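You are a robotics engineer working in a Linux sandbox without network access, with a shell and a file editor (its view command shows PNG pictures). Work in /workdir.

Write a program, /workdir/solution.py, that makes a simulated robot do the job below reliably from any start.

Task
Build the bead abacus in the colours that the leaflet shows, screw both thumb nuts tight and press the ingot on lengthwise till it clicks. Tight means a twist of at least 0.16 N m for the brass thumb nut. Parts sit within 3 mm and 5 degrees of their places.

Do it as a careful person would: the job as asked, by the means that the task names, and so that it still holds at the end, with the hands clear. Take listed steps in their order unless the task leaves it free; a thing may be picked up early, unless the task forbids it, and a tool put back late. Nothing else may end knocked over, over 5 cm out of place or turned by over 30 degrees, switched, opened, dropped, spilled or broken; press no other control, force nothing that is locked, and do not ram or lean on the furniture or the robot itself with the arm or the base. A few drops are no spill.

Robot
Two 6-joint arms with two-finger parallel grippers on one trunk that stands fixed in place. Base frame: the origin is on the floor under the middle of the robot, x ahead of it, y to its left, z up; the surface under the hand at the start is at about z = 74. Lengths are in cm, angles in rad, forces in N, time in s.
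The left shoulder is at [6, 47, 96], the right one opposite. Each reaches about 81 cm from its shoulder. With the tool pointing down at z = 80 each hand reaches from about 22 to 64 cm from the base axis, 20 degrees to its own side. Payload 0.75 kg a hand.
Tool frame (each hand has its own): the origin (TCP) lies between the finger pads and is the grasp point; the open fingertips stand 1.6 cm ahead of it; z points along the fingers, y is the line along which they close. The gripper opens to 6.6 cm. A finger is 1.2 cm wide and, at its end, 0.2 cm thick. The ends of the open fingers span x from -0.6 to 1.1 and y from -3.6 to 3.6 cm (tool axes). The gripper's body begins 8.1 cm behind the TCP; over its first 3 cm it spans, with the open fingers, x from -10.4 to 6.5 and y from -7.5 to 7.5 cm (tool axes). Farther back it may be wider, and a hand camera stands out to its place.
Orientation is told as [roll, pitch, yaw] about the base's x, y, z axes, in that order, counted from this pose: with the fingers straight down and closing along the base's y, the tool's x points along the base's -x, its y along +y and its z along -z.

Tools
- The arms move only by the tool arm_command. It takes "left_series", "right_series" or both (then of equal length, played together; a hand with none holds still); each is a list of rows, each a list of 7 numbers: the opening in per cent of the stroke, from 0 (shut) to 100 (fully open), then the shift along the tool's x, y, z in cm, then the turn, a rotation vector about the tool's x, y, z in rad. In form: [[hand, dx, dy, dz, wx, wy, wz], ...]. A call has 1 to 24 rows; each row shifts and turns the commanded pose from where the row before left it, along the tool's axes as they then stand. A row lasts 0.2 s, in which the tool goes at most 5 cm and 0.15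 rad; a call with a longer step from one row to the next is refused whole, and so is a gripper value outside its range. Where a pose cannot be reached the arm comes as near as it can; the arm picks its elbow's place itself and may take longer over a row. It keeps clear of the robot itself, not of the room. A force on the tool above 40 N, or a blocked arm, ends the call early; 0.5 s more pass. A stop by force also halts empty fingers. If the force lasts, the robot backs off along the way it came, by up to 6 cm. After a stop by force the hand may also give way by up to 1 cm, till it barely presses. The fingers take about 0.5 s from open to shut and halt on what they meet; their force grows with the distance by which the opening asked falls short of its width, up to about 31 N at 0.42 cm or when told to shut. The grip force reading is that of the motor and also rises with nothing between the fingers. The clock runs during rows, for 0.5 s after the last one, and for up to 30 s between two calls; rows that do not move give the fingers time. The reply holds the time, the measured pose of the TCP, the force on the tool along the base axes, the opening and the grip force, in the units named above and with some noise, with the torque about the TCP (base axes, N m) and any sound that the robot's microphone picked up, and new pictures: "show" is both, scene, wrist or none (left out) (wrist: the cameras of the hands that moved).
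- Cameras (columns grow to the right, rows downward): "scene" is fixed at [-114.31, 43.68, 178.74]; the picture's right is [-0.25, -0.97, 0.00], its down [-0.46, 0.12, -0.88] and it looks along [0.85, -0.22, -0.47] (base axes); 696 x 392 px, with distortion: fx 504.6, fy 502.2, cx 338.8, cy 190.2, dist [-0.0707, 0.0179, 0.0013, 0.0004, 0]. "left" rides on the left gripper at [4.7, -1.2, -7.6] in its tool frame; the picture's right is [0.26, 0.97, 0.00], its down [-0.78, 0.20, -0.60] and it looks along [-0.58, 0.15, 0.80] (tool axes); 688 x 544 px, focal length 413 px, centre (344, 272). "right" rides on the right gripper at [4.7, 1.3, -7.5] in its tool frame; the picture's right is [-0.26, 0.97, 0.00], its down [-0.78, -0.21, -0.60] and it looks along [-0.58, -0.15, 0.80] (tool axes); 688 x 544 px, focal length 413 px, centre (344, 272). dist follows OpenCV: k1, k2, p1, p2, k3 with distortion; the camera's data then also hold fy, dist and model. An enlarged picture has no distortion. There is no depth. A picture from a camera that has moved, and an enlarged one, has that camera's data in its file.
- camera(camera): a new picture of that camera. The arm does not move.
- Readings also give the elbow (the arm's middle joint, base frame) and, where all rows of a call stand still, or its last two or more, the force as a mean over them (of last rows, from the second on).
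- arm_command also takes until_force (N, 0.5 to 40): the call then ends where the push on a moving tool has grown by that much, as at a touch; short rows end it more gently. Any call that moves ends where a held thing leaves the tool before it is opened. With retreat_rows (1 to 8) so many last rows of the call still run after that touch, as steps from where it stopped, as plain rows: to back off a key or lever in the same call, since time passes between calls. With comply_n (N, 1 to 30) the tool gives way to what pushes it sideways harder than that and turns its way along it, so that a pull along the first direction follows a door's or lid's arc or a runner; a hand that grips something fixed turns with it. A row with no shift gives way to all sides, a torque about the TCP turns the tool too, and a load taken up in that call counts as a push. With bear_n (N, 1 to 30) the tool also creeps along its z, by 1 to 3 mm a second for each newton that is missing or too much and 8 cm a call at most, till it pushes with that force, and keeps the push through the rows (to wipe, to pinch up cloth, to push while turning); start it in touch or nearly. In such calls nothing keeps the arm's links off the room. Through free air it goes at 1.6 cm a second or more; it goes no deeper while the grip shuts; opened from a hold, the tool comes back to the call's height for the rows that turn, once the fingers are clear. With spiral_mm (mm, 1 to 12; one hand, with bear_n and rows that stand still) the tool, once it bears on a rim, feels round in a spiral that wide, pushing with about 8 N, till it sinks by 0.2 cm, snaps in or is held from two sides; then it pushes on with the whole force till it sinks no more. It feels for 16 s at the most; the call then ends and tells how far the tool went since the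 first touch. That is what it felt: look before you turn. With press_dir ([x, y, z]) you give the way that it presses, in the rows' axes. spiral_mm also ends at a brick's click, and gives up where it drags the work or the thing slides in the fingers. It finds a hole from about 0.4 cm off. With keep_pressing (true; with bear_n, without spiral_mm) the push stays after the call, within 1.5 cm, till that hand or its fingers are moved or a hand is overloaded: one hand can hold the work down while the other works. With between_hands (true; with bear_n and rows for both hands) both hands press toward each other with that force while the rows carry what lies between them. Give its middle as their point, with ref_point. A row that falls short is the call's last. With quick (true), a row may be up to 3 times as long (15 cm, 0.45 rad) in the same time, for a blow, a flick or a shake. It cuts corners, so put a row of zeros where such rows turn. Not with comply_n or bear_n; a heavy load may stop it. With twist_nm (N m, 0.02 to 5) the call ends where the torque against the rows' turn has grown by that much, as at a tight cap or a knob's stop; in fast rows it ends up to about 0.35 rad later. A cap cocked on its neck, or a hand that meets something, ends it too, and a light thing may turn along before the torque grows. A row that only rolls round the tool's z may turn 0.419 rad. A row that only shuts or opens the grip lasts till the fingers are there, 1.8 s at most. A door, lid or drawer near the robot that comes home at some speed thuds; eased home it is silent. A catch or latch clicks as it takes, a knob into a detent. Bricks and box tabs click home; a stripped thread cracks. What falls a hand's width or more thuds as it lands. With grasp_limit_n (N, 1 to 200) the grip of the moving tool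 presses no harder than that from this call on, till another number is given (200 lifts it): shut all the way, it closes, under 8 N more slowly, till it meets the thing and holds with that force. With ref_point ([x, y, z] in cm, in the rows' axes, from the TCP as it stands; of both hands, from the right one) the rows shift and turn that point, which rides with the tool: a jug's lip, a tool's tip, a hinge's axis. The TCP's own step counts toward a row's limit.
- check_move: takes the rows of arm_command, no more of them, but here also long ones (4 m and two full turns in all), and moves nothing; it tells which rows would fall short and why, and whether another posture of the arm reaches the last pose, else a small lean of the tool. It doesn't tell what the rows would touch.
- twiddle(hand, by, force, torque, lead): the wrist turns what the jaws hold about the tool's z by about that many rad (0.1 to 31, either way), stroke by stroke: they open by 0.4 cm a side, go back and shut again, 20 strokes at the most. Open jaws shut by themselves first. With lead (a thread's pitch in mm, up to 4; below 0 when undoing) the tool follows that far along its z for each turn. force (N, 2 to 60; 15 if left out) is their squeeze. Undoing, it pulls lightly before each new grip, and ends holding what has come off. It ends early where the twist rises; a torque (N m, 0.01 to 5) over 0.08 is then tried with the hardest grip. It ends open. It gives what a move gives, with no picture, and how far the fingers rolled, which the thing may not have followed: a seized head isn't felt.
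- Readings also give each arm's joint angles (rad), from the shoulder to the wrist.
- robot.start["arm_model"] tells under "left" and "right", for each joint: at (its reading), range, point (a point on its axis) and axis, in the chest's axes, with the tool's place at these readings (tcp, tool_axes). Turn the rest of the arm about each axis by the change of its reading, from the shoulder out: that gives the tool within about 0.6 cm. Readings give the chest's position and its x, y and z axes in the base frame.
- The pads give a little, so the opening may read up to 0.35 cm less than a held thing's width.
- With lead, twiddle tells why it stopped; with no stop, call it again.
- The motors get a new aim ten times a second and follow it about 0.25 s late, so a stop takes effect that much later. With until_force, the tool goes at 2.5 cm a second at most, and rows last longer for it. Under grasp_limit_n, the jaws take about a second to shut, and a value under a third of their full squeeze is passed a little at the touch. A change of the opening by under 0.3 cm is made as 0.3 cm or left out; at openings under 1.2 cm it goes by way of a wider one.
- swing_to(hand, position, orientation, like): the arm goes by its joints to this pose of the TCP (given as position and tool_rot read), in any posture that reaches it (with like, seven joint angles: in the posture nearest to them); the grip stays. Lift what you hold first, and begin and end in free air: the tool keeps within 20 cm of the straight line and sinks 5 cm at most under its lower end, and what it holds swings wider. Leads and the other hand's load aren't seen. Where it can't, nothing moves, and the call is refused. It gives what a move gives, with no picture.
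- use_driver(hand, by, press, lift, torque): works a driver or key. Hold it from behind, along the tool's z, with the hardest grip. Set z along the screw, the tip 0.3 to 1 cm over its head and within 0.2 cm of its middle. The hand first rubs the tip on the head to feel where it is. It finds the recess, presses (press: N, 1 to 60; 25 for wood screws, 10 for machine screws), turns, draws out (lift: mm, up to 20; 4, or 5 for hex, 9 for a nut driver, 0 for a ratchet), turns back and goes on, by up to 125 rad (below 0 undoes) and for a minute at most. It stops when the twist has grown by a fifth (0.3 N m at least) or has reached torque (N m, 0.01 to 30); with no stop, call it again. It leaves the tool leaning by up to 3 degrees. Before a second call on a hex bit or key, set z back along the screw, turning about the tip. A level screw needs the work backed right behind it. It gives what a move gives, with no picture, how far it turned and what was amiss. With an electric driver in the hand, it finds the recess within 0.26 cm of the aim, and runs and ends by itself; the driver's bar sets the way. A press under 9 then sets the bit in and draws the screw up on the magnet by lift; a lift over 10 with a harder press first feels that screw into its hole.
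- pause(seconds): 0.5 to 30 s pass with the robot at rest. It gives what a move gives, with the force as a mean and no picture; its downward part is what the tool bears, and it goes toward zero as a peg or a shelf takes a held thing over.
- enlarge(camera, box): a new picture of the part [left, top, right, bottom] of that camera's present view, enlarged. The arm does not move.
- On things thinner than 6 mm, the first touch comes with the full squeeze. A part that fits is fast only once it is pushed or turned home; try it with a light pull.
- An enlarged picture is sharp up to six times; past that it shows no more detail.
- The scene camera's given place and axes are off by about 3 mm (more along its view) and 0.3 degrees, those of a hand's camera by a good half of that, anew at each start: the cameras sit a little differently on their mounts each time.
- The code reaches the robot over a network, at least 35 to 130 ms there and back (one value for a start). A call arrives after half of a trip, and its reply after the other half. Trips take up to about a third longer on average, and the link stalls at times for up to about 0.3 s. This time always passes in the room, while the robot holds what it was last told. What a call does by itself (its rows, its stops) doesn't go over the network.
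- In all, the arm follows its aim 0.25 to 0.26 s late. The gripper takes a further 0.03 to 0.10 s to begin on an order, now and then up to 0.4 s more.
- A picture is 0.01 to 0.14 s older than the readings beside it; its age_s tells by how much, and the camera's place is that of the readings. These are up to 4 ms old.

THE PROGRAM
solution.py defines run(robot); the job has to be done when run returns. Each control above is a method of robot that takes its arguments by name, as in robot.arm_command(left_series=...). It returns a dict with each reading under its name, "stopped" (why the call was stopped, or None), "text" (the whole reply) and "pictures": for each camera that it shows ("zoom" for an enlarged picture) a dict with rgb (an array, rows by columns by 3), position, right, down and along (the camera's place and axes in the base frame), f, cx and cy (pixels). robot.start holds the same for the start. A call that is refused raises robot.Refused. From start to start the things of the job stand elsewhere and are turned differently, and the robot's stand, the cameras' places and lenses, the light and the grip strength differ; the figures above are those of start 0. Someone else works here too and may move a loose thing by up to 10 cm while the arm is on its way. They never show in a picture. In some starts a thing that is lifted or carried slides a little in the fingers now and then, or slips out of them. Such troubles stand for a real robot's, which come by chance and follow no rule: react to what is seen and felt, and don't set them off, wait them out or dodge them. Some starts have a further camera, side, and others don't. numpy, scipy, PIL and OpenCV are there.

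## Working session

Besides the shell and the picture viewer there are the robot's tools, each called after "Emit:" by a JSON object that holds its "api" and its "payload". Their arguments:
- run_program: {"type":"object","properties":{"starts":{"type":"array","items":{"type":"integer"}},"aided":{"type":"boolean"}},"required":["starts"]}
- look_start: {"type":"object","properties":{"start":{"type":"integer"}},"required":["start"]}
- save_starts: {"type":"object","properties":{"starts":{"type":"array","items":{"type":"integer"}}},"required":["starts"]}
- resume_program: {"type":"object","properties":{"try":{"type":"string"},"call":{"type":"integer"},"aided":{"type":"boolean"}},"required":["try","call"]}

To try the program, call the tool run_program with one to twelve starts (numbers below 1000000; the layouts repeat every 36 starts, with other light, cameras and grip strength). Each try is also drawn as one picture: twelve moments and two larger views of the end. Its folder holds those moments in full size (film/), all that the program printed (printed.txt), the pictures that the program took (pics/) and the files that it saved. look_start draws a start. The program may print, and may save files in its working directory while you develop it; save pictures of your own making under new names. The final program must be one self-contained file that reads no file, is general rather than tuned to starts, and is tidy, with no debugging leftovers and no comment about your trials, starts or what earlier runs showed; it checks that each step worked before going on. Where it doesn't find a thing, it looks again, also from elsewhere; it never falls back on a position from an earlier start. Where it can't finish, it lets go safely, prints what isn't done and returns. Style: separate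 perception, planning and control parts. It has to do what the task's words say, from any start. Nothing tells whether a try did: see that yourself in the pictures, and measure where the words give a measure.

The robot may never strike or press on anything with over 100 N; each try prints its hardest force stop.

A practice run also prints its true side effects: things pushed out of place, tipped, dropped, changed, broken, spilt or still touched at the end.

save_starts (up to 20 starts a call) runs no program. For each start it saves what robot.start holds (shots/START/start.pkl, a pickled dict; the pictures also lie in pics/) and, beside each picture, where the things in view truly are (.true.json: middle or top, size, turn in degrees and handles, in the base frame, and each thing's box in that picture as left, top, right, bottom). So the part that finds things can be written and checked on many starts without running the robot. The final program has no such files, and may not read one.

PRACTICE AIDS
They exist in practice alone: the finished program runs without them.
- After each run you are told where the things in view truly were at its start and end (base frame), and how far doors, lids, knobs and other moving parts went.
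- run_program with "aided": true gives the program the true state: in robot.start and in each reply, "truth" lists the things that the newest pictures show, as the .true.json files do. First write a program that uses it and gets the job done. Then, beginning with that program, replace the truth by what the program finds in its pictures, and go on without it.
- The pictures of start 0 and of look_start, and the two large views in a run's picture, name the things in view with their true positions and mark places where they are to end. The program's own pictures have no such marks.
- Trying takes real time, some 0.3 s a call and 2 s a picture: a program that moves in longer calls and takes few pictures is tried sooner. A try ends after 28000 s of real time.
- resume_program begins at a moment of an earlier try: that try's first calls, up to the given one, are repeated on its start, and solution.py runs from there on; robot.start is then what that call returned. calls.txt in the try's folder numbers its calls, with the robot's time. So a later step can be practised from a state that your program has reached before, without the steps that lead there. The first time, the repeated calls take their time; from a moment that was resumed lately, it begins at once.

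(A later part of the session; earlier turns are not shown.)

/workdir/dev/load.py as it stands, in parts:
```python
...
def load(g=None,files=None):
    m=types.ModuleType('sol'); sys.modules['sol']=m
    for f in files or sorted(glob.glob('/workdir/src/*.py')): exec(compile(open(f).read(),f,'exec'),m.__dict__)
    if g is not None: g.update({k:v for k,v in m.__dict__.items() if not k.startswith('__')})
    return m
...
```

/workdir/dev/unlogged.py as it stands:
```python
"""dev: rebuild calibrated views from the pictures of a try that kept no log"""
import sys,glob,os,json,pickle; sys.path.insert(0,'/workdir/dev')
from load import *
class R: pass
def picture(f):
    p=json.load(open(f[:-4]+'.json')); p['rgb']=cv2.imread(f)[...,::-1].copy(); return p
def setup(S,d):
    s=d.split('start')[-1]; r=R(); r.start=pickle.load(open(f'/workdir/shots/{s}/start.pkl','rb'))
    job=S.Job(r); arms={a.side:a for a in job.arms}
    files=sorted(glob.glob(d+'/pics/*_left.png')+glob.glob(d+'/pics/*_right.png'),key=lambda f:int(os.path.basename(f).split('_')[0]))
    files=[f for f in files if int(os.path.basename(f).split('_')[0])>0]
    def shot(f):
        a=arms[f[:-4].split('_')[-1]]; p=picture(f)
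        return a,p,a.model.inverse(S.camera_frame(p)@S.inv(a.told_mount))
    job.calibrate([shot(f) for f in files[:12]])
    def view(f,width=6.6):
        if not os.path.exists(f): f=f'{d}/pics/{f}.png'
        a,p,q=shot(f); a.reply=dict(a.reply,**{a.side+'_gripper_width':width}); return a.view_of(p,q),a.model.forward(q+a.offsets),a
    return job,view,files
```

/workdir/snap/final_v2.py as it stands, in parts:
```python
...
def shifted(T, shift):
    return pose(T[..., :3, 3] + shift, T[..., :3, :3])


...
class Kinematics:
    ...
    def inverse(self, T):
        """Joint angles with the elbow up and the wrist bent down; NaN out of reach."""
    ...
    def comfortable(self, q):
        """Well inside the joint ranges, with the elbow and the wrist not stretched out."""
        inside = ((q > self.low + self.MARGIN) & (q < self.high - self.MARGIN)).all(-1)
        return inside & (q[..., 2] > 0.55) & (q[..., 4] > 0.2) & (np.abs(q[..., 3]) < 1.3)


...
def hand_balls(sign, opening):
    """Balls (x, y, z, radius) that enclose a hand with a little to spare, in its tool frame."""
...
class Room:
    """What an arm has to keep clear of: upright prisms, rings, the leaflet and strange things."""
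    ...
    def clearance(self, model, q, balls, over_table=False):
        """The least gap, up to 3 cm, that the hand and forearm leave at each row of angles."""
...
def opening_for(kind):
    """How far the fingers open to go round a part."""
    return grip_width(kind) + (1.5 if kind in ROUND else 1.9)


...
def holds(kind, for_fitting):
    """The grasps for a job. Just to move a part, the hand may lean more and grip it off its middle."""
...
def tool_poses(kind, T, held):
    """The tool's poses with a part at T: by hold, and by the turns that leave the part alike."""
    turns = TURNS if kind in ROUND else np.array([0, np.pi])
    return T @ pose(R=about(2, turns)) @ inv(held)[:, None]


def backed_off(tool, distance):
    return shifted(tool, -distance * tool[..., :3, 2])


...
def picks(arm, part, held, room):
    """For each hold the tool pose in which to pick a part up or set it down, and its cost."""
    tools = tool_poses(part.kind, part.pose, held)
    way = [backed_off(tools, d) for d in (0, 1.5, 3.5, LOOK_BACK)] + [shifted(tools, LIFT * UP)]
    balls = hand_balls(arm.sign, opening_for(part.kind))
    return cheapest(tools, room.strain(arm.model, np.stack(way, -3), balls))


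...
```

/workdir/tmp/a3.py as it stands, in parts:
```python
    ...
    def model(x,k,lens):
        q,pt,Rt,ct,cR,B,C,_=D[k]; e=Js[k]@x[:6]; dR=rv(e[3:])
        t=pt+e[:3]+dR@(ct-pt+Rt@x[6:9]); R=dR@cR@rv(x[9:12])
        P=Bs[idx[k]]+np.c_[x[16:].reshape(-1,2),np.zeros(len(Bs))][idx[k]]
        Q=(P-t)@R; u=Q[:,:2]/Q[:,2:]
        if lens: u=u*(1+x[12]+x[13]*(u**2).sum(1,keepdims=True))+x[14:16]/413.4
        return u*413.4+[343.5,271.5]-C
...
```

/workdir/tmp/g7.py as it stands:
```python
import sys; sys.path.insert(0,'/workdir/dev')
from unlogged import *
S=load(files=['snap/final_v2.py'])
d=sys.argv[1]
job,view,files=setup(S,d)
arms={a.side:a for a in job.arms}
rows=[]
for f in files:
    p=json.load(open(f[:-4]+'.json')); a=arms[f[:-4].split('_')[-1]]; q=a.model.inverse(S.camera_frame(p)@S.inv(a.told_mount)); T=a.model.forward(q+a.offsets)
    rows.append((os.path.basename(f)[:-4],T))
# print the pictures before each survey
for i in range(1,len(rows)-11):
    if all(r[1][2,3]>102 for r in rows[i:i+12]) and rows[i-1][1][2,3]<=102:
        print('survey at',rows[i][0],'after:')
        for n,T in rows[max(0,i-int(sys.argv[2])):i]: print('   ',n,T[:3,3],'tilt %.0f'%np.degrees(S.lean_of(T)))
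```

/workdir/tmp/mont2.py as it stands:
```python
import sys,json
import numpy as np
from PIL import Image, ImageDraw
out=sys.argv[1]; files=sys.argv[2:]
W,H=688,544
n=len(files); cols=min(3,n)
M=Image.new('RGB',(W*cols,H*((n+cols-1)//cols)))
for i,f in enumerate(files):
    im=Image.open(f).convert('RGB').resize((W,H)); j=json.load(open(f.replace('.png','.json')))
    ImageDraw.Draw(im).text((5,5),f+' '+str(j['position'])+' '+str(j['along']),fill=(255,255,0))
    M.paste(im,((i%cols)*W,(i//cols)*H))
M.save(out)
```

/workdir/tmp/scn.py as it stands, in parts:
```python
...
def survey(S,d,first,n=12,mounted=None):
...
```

View /workdir/tmp/scn.png

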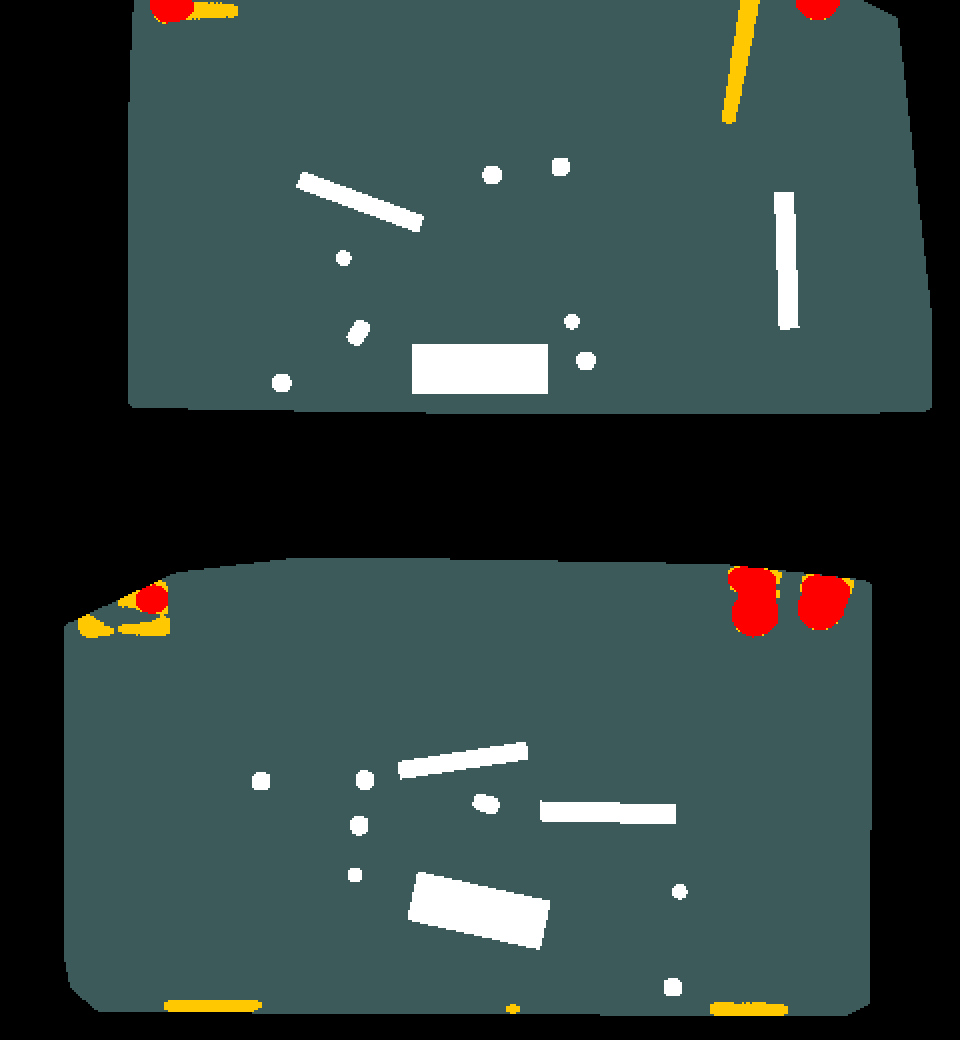

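```bash
cd /workdir && cat > tmp/k1.py <<'E'
import sys; sys.path.insert(0,'/workdir/tmp'); sys.path.insert(0,'/workdir/dev')
from scn import *
for ver in ('snap/final_v1.py','snap/final_v2.py'):
  S=load(files=[ver])
  for d,first in (('runs/030_start37863',407),('runs/030_start57664',457)):
    job,views,fs=survey(S,d,first,12,0); sc=job.scene
    slots=sum(job.steps,[]); sc.mounted=[s for i,s in enumerate(slots[:12]) if i!=10]
    part=[p for p in sc.parts if p.kind=='green'][0]
    print(ver,d,part.xy)
    lying,gripped,cost=S.holds('green',False)
    for arm in job.arms:
        tools,c=S.picks(arm,part,lying,S.Room(sc,without=part))
        print('  ',arm.side,np.round(c,1))
        tools=S.tool_poses('green',part.pose,lying)
        for name,T in (('at',tools),('back',S.backed_off(tools,6)),('lift',S.shifted(tools,4*S.UP))):
            q=arm.model.inverse(T); ok=arm.model.comfortable(q)
            gap=np.full(ok.shape,-9.0)
            if ok.any(): gap[ok]=S.Room(sc,without=part).clearance(arm.model,q[ok],S.hand_balls(arm.sign,S.opening_for('green')))
            print('      ',name,'reach',np.isfinite(q).all(-1).sum(1),'comf',ok.sum(1),'gap',gap.max(1).round(1))
E
python3 tmp/k1.py; python3 tmp/mont2.py tmp/m.png runs/030_start49733/pics/{423_left,427_left,466_left,471_left,510_left,547_left}.png
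```

```text
snap/final_v1.py runs/030_start37863 [61.61 -1.97]
   left [inf inf inf inf inf inf inf inf inf inf]
       at reach [0 0 0 0 0 0 0 0 2 4] comf [0 0 0 0 0 0 0 0 0 0] gap [-9. -9. -9. -9. -9. -9. -9. -9. -9. -9.]
       back reach [4 0 0 0 0 0 0 4 5 6] comf [2 0 0 0 0 0 0 3 4 4] gap [ 3. -9. -9. -9. -9. -9. -9.  3.  3.  3.]
       lift reach [0 0 0 0 0 0 0 0 2 4] comf [0 0 0 0 0 0 0 0 0 2] gap [-9. -9. -9. -9. -9. -9. -9. -9. -9.  3.]
   right [inf inf inf inf inf inf inf inf 0.8 2.6]
       at reach [3 0 0 0 0 0 0 3 4 6] comf [0 0 0 0 0 0 0 0 2 2] gap [-9. -9. -9. -9. -9. -9. -9. -9.  3.  3.]
       back reach [6 2 0 0 0 0 4 6 6 6] comf [3 0 0 0 0 0 2 4 6 4] gap [ 3. -9. -9. -9. -9. -9.  3.  3.  3.  3.]
       lift reach [3 0 0 0 0 0 0 3 4 6] comf [0 0 0 0 0 0 0 0 4 4] gap [-9. -9. -9. -9. -9. -9. -9. -9.  3.  3.]
snap/final_v1.py runs/030_start57664 [ 17.74 -29.05]
   left [inf inf inf inf inf inf inf inf inf inf]
       at reach [0 0 0 0 0 0 0 0 0 0] comf [0 0 0 0 0 0 0 0 0 0] gap [-9. -9. -9. -9. -9. -9. -9. -9. -9. -9.]
       back reach [0 0 0 0 0 0 0 0 3 4] comf [0 0 0 0 0 0 0 0 2 3] gap [-9.  -9.  -9.  -9.  -9.  -9.  -9.  -9.  -2.2 -2.2]
       lift reach [0 0 0 0 0 0 0 0 0 0] comf [0 0 0 0 0 0 0 0 0 0] gap [-9. -9. -9. -9. -9. -9. -9. -9. -9. -9.]
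   right [inf inf inf inf inf inf inf inf inf inf]
       at reach [24 24 24 24 24 24 24 24 24 24] comf [16 16 19 22 16 13 11  9  5  0] gap [-0.3 -0.4 -0.6 -1.6 -1.3 -0.4 -0.3 -0.3 -0.3 -9. ]
       back reach [24 24 24 24 24 24 24 24 24 24] comf [19 22 23 22 21 19 16 14 12  8] gap [ 3.   2.1  1.  -0.8  0.2  1.5  2.4  3.   3.   3. ]
       lift reach [24 24 24 24 24 24 24 24 24 24] comf [17 19 23 22 21 18 14 12 11  7] gap [-0.3 -0.4 -0.6 -1.  -1.  -0.4 -0.3 -0.3 -0.3 -0.2]
snap/final_v2.py runs/030_start37863 [61.61 -1.97]
   left [inf inf inf inf inf inf inf inf inf inf]
       at reach [0 0 0 0 0 0 0 0 1 3] comf [0 0 0 0 0 0 0 0 0 0] gap [-9. -9. -9. -9. -9. -9. -9. -9. -9. -9.]
       back reach [4 0 0 0 0 0 0 3 5 6] comf [2 0 0 0 0 0 0 2 4 4] gap [ 3. -9. -9. -9. -9. -9. -9.  3.  3.  3.]
       lift reach [0 0 0 0 0 0 0 0 1 4] comf [0 0 0 0 0 0 0 0 0 1] gap [-9. -9. -9. -9. -9. -9. -9. -9. -9.  3.]
   right [inf inf inf inf inf inf inf inf inf inf]
       at reach [4 0 0 0 0 0 0 2 4 6] comf [0 0 0 0 0 0 0 0 0 2] gap [-9. -9. -9. -9. -9. -9. -9. -9. -9.  3.]
       back reach [6 2 0 0 0 0 4 6 6 6] comf [4 0 0 0 0 0 2 4 6 4] gap [ 3. -9. -9. -9. -9. -9.  3.  3.  3.  3.]
       lift reach [4 0 0 0 0 0 0 2 4 6] comf [1 0 0 0 0 0 0 0 3 4] gap [ 3. -9. -9. -9. -9. -9. -9. -9.  3.  3.]
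snap/final_v2.py runs/030_start57664 [ 17.74 -29.05]
   left [inf inf inf inf inf inf inf inf inf inf]
       at reach [0 0 0 0 0 0 0 0 0 0] comf [0 0 0 0 0 0 0 0 0 0] gap [-9. -9. -9. -9. -9. -9. -9. -9. -9. -9.]
       back reach [0 0 0 0 0 0 0 0 2 4] comf [0 0 0 0 0 0 0 0 0 3] gap [-9.  -9.  -9.  -9.  -9.  -9.  -9.  -9.  -9.  -2.2]
       lift reach [0 0 0 0 0 0 0 0 0 0] comf [0 0 0 0 0 0 0 0 0 0] gap [-9. -9. -9. -9. -9. -9. -9. -9. -9. -9.]
   right [inf inf inf inf inf inf inf inf inf inf]
       at reach [24 24 24 24 24 24 24 24 24 24] comf [16 16 19 22 16 13 11  9  5  0] gap [-0.  -0.1 -0.3 -1.6 -1.6 -0.6 -0.5 -0.4 -0.4 -9. ]
       back reach [24 24 24 24 24 24 24 24 24 24] comf [19 21 23 22 21 20 16 14 12  8] gap [ 3.   2.4  1.3 -0.8 -0.1  1.2  2.   2.7  3.   3. ]
       lift reach [24 24 24 24 24 24 24 24 24 24] comf [17 19 23 22 21 18 14 12 11  7] gap [-0.  -0.1 -0.3 -1.  -1.  -0.6 -0.5 -0.4 -0.4 -0.3]
```

View /workdir/tmp/m.png

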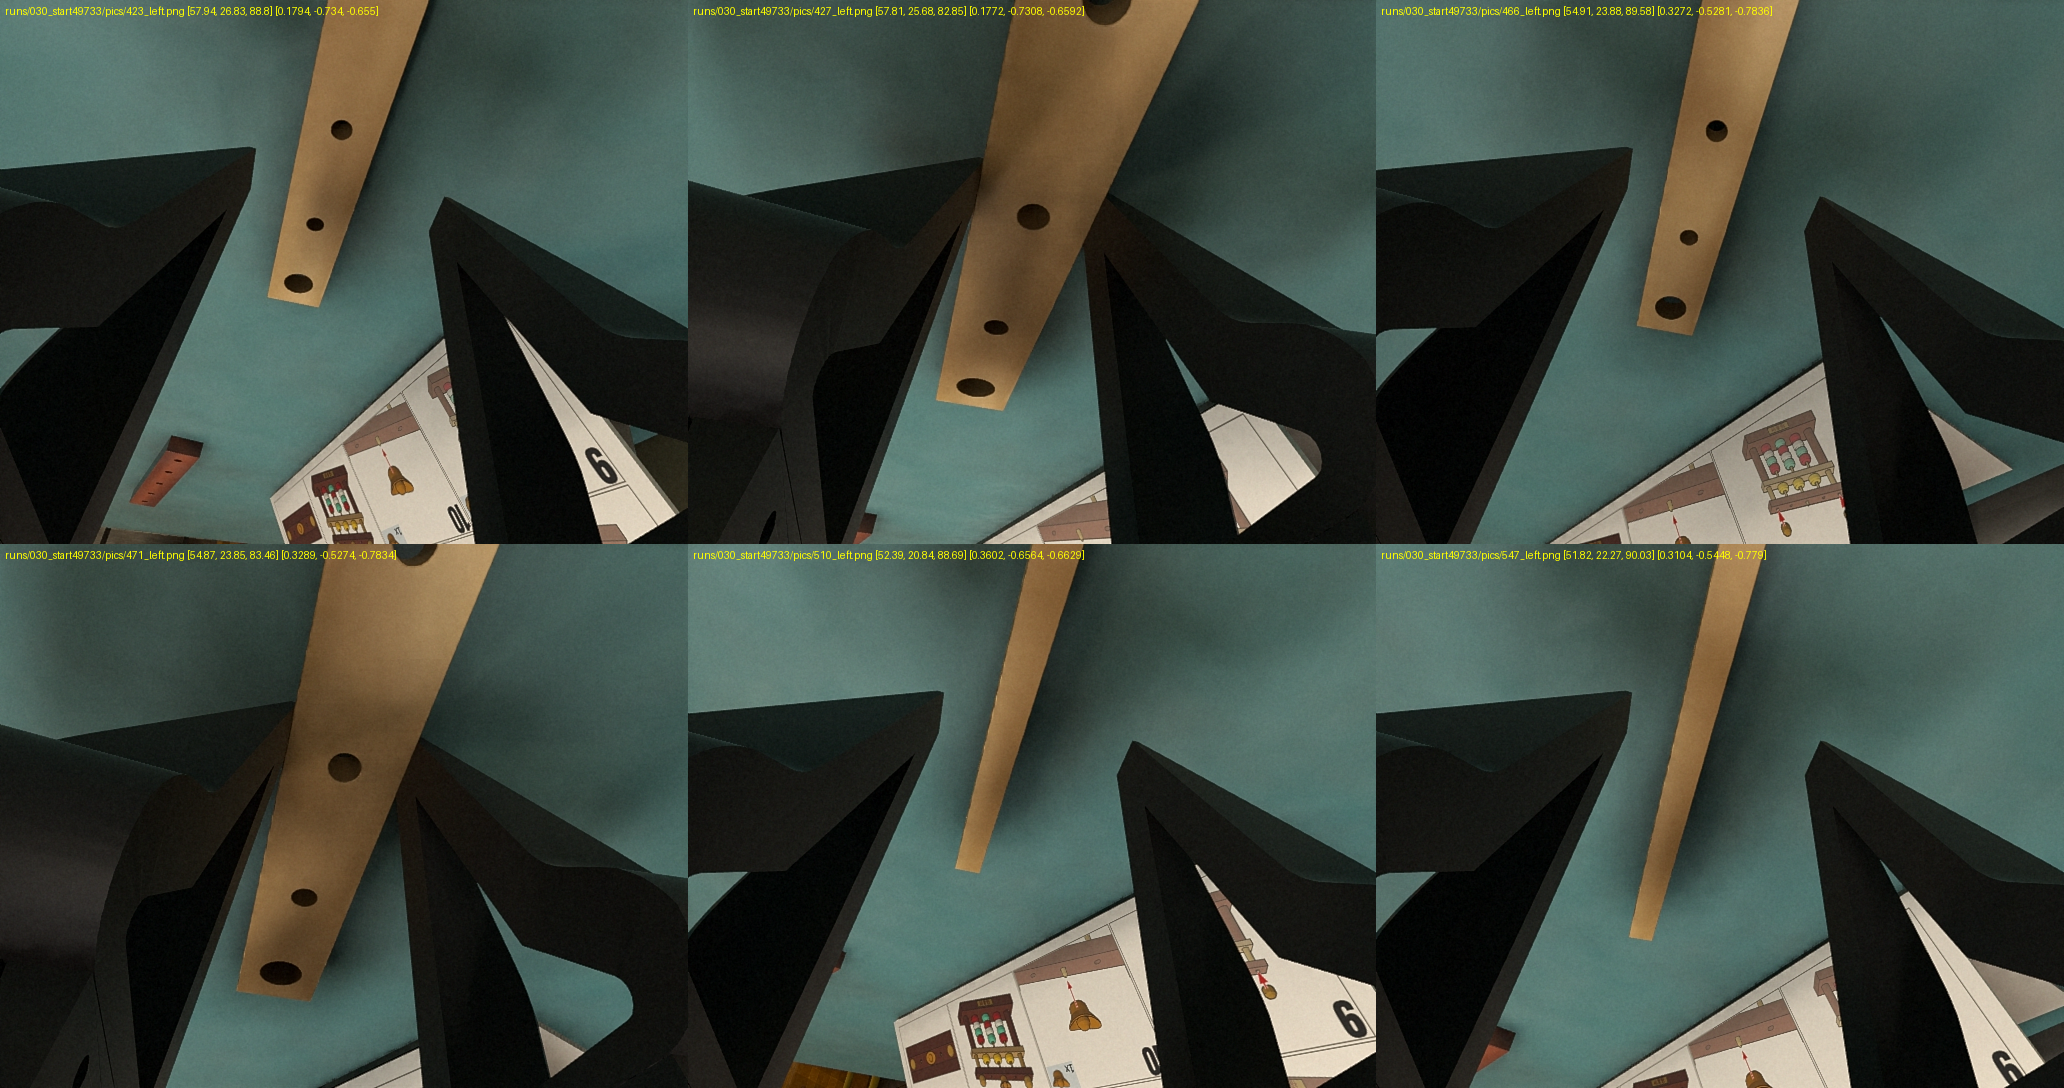

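```bash
cd /workdir; echo; for d in runs/*/trace.txt; do grep -H -B14 "slipped out" $d | grep "TASK\|slipped" | cut -c1-150; done | tail -70; for s in 30219 45980; do echo == $s; python3 tmp/g7.py runs/030_start$s 3 2>&1 | head -30; done; sed -n 425,433p runs/030_start49733/calls.txt;  sed -n 469,476p runs/030_start49733/calls.txt; sed -n 466,474p runs/030_start18037/calls.txt; python3 tmp/mont2.py tmp/m.png runs/030_start26185/pics/{695_left,699_left,703_left,706_left,782_right,786_right}.png; sed -n 690,716p runs/030_start26185/calls.txt | tr '\n' ';'
```

```text
runs/018_start10/trace.txt- 430  705.7 TASK left beam [36.5 15.7] tilt 0 cost 2.0 slot [0.0 10.6]
runs/018_start10/trace.txt: 438  717.2 !!!! SETBACK in perform : a part slipped out of the left hand
runs/018_start10/trace.txt- 472  774.1 TASK left beam [36.3 15.2] tilt 0 cost 2.0 slot [0.0 10.6]
runs/018_start10/trace.txt: 479  788.2 !!!! SETBACK in perform : a part slipped out of the left hand
runs/018_start10/trace.txt: 767 1237.1 !!!! SETBACK in roll : a part slipped out of the right hand
runs/018_start10/trace.txt:1018 1649.4 !!!! SETBACK in screw : a part slipped out of the left hand
runs/018_start5/trace.txt: 761 1200.9 !!!! SETBACK in roll : a part slipped out of the right hand
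runs/018_start7/trace.txt: 674 1122.1 !!!! SETBACK in press : a part slipped out of the right hand
runs/021_start12/trace.txt: 463  849.8 !!!! SETBACK in roll : a part slipped out of the right hand
runs/021_start12/trace.txt: 475  867.5 !!!! SETBACK in roll : a part slipped out of the right hand
runs/021_start12/trace.txt: 508  919.9 !!!! SETBACK in roll : a part slipped out of the right hand
runs/021_start12/trace.txt: 520  937.5 !!!! SETBACK in roll : a part slipped out of the right hand
runs/021_start2/trace.txt: 557 1019.0 !!!! SETBACK in roll : a part slipped out of the right hand
runs/021_start2/trace.txt: 570 1038.2 !!!! SETBACK in roll : a part slipped out of the right hand
runs/021_start2/trace.txt: 596 1078.6 !!!! SETBACK in roll : a part slipped out of the right hand
runs/021_start2/trace.txt: 692 1249.9 !!!! SETBACK in roll : a part slipped out of the right hand
runs/021_start2/trace.txt: 808 1454.0 !!!! SETBACK in roll : a part slipped out of the right hand
runs/021_start4/trace.txt: 625 1155.6 !!!! SETBACK in roll : a part slipped out of the right hand
runs/021_start4/trace.txt: 719 1325.9 !!!! SETBACK in roll : a part slipped out of the right hand
runs/021_start4/trace.txt: 730 1342.9 !!!! SETBACK in roll : a part slipped out of the right hand
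runs/021_start4/trace.txt: 903 1656.0 !!!! SETBACK in roll : a part slipped out of the right hand
runs/021_start6/trace.txt: 232  423.6 !!!! SETBACK in roll : a part slipped out of the right hand
runs/021_start6/trace.txt: 244  439.9 !!!! SETBACK in roll : a part slipped out of the right hand
runs/021_start6/trace.txt: 256  457.3 !!!! SETBACK in roll : a part slipped out of the right hand
runs/021_start6/trace.txt: 621 1085.8 !!!! SETBACK in roll : a part slipped out of the right hand
runs/021_start6/trace.txt: 665 1152.6 !!!! SETBACK in roll : a part slipped out of the right hand
runs/021_start6/trace.txt: 687 1185.6 !!!! SETBACK in roll : a part slipped out of the right hand
runs/022_start9/trace.txt: 420  669.0 !!!! SETBACK in roll : a part slipped out of the right hand
runs/023_start3/trace.txt- 281  501.2 TASK right nut [38.0 0.0] tilt 0 cost 4.0 slot [-8.3 16.6]
runs/023_start3/trace.txt: 292  519.2 !!!! SETBACK in set_down : a part slipped out of the right hand
runs/024_start125/trace.txt: 576  930.1 !!!! SETBACK in roll : a part slipped out of the right hand
runs/024_start127/trace.txt: 644 1083.3 !!!! SETBACK in roll : a part slipped out of the right hand
runs/024_start127/trace.txt: 736 1254.5 !!!! SETBACK in roll : a part slipped out of the right hand
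runs/024_start127/trace.txt: 831 1432.5 !!!! SETBACK in roll : a part slipped out of the right hand
runs/024_start127/trace.txt: 938 1635.1 !!!! SETBACK in roll : a part slipped out of the right hand
runs/024_start127/trace.txt:1148 2027.4 !!!! SETBACK in roll : a part slipped out of the left hand
runs/024_start127/trace.txt:1157 2040.5 !!!! SETBACK in roll : a part slipped out of the left hand
runs/024_start128/trace.txt: 688 1100.0 !!!! SETBACK in roll : a part slipped out of the right hand
runs/024_start128/trace.txt: 892 1474.4 !!!! SETBACK in roll : a part slipped out of the left hand
runs/024_start129/trace.txt: 601 1017.0 !!!! SETBACK in roll : a part slipped out of the right hand
runs/024_start129/trace.txt: 694 1198.3 !!!! SETBACK in roll : a part slipped out of the right hand
runs/024_start129/trace.txt: 801 1403.6 !!!! SETBACK in screw : a part slipped out of the right hand
runs/024_start129/trace.txt: 887 1570.7 !!!! SETBACK in roll : a part slipped out of the right hand
runs/024_start129/trace.txt: 986 1757.4 !!!! SETBACK in roll : a part slipped out of the right hand
runs/024_start130/trace.txt: 607  960.7 !!!! SETBACK in roll : a part slipped out of the left hand
runs/025_start135/trace.txt-  71  131.4 TASK right foot [52.4 -6.9] tilt 20 cost 1.0 to [32 0]
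runs/025_start135/trace.txt:  77  142.4 !!!! SETBACK in perform : a part slipped out of the right hand
runs/029_start5002/trace.txt- 141  266.2 TASK right foot [46.3 -7.6] tilt 10 cost 0.6 to [29 0]
runs/029_start5002/trace.txt: 149  279.5 !!!! SETBACK in travel : a part slipped out of the right hand
== 30219
survey at 113_left after:
    082_right [23.51  3.6  82.08] tilt 10
    086_right [22.4   4.19 75.98] tilt 10
    100_left [40.69 11.69 96.17] tilt 0
survey at 161_left after:
    139_right [ 37.98 -33.88 112.03] tilt 23
    141_right [ 24.95 -31.   109.11] tilt 18
    145_left [40.33 12.32 96.21] tilt 0
survey at 508_left after:
    468_left [24.43  0.58 95.3 ] tilt 1
    471_left [29.2   0.03 93.6 ] tilt 1
    480_left [29.12 -0.11 92.31] tilt 2
== 45980
Traceback (most recent call last):
  File "/workdir/tmp/g7.py", line 5, in <module>
    job,view,files=setup(S,d)
                   ~~~~~^^^^^
  File "/workdir/dev/unlogged.py", line 8, in setup
    s=d.split('start')[-1]; r=R(); r.start=pickle.load(open(f'/workdir/shots/{s}/start.pkl','rb'))
                                                       ~~~~^^^^^^^^^^^^^^^^^^^^^^^^^^^^^^^^^^^^^^
FileNotFoundError: [Errno 2] No such file or directory: '/workdir/shots/45980/start.pkl'
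425 683.3 s arm_command
426 685.5 s arm_command
427 686.7 s arm_command
428 688.6 s arm_command
429 692.2 s arm_command
430 693.0 s swing_to
431 693.8 s swing_to
432 696.8 s arm_command
433 696.9 s camera
469 761.5 s arm_command
470 761.5 s camera
471 765.5 s arm_command
472 765.6 s camera
473 771.0 s arm_command
474 773.0 s arm_command
475 773.0 s camera
476 775.0 s arm_command
466 757.5 s camera
467 762.9 s arm_command
468 765.0 s arm_command
469 765.1 s camera
470 767.2 s arm_command
471 767.3 s camera
472 769.5 s arm_command
473 769.6 s camera
474 771.6 s arm_command
690 1100.1 s arm_command;691 1100.1 s camera;692 1104.2 s arm_command;693 1104.2 s camera;694 1109.7 s arm_command;695 1111.5 s arm_command;696 1111.5 s camera;697 1113.7 s arm_command;698 1113.8 s camera;699 1116.0 s arm_command;700 1116.1 s camera;701 1118.7 s arm_command;702 1121.5 s arm_command;703 1121.6 s camera;704 1124.0 s arm_command;705 1124.1 s camera;706 1128.1 s arm_command;707 1128.2 s camera;708 1133.6 s arm_command;709 1135.4 s arm_command;710 1135.5 s camera;711 1137.7 s arm_command;712 1137.8 s camera;713 1140.0 s arm_command;714 1140.1 s camera;715 1142.7 s arm_command;716 1149.5 s arm_command;
```

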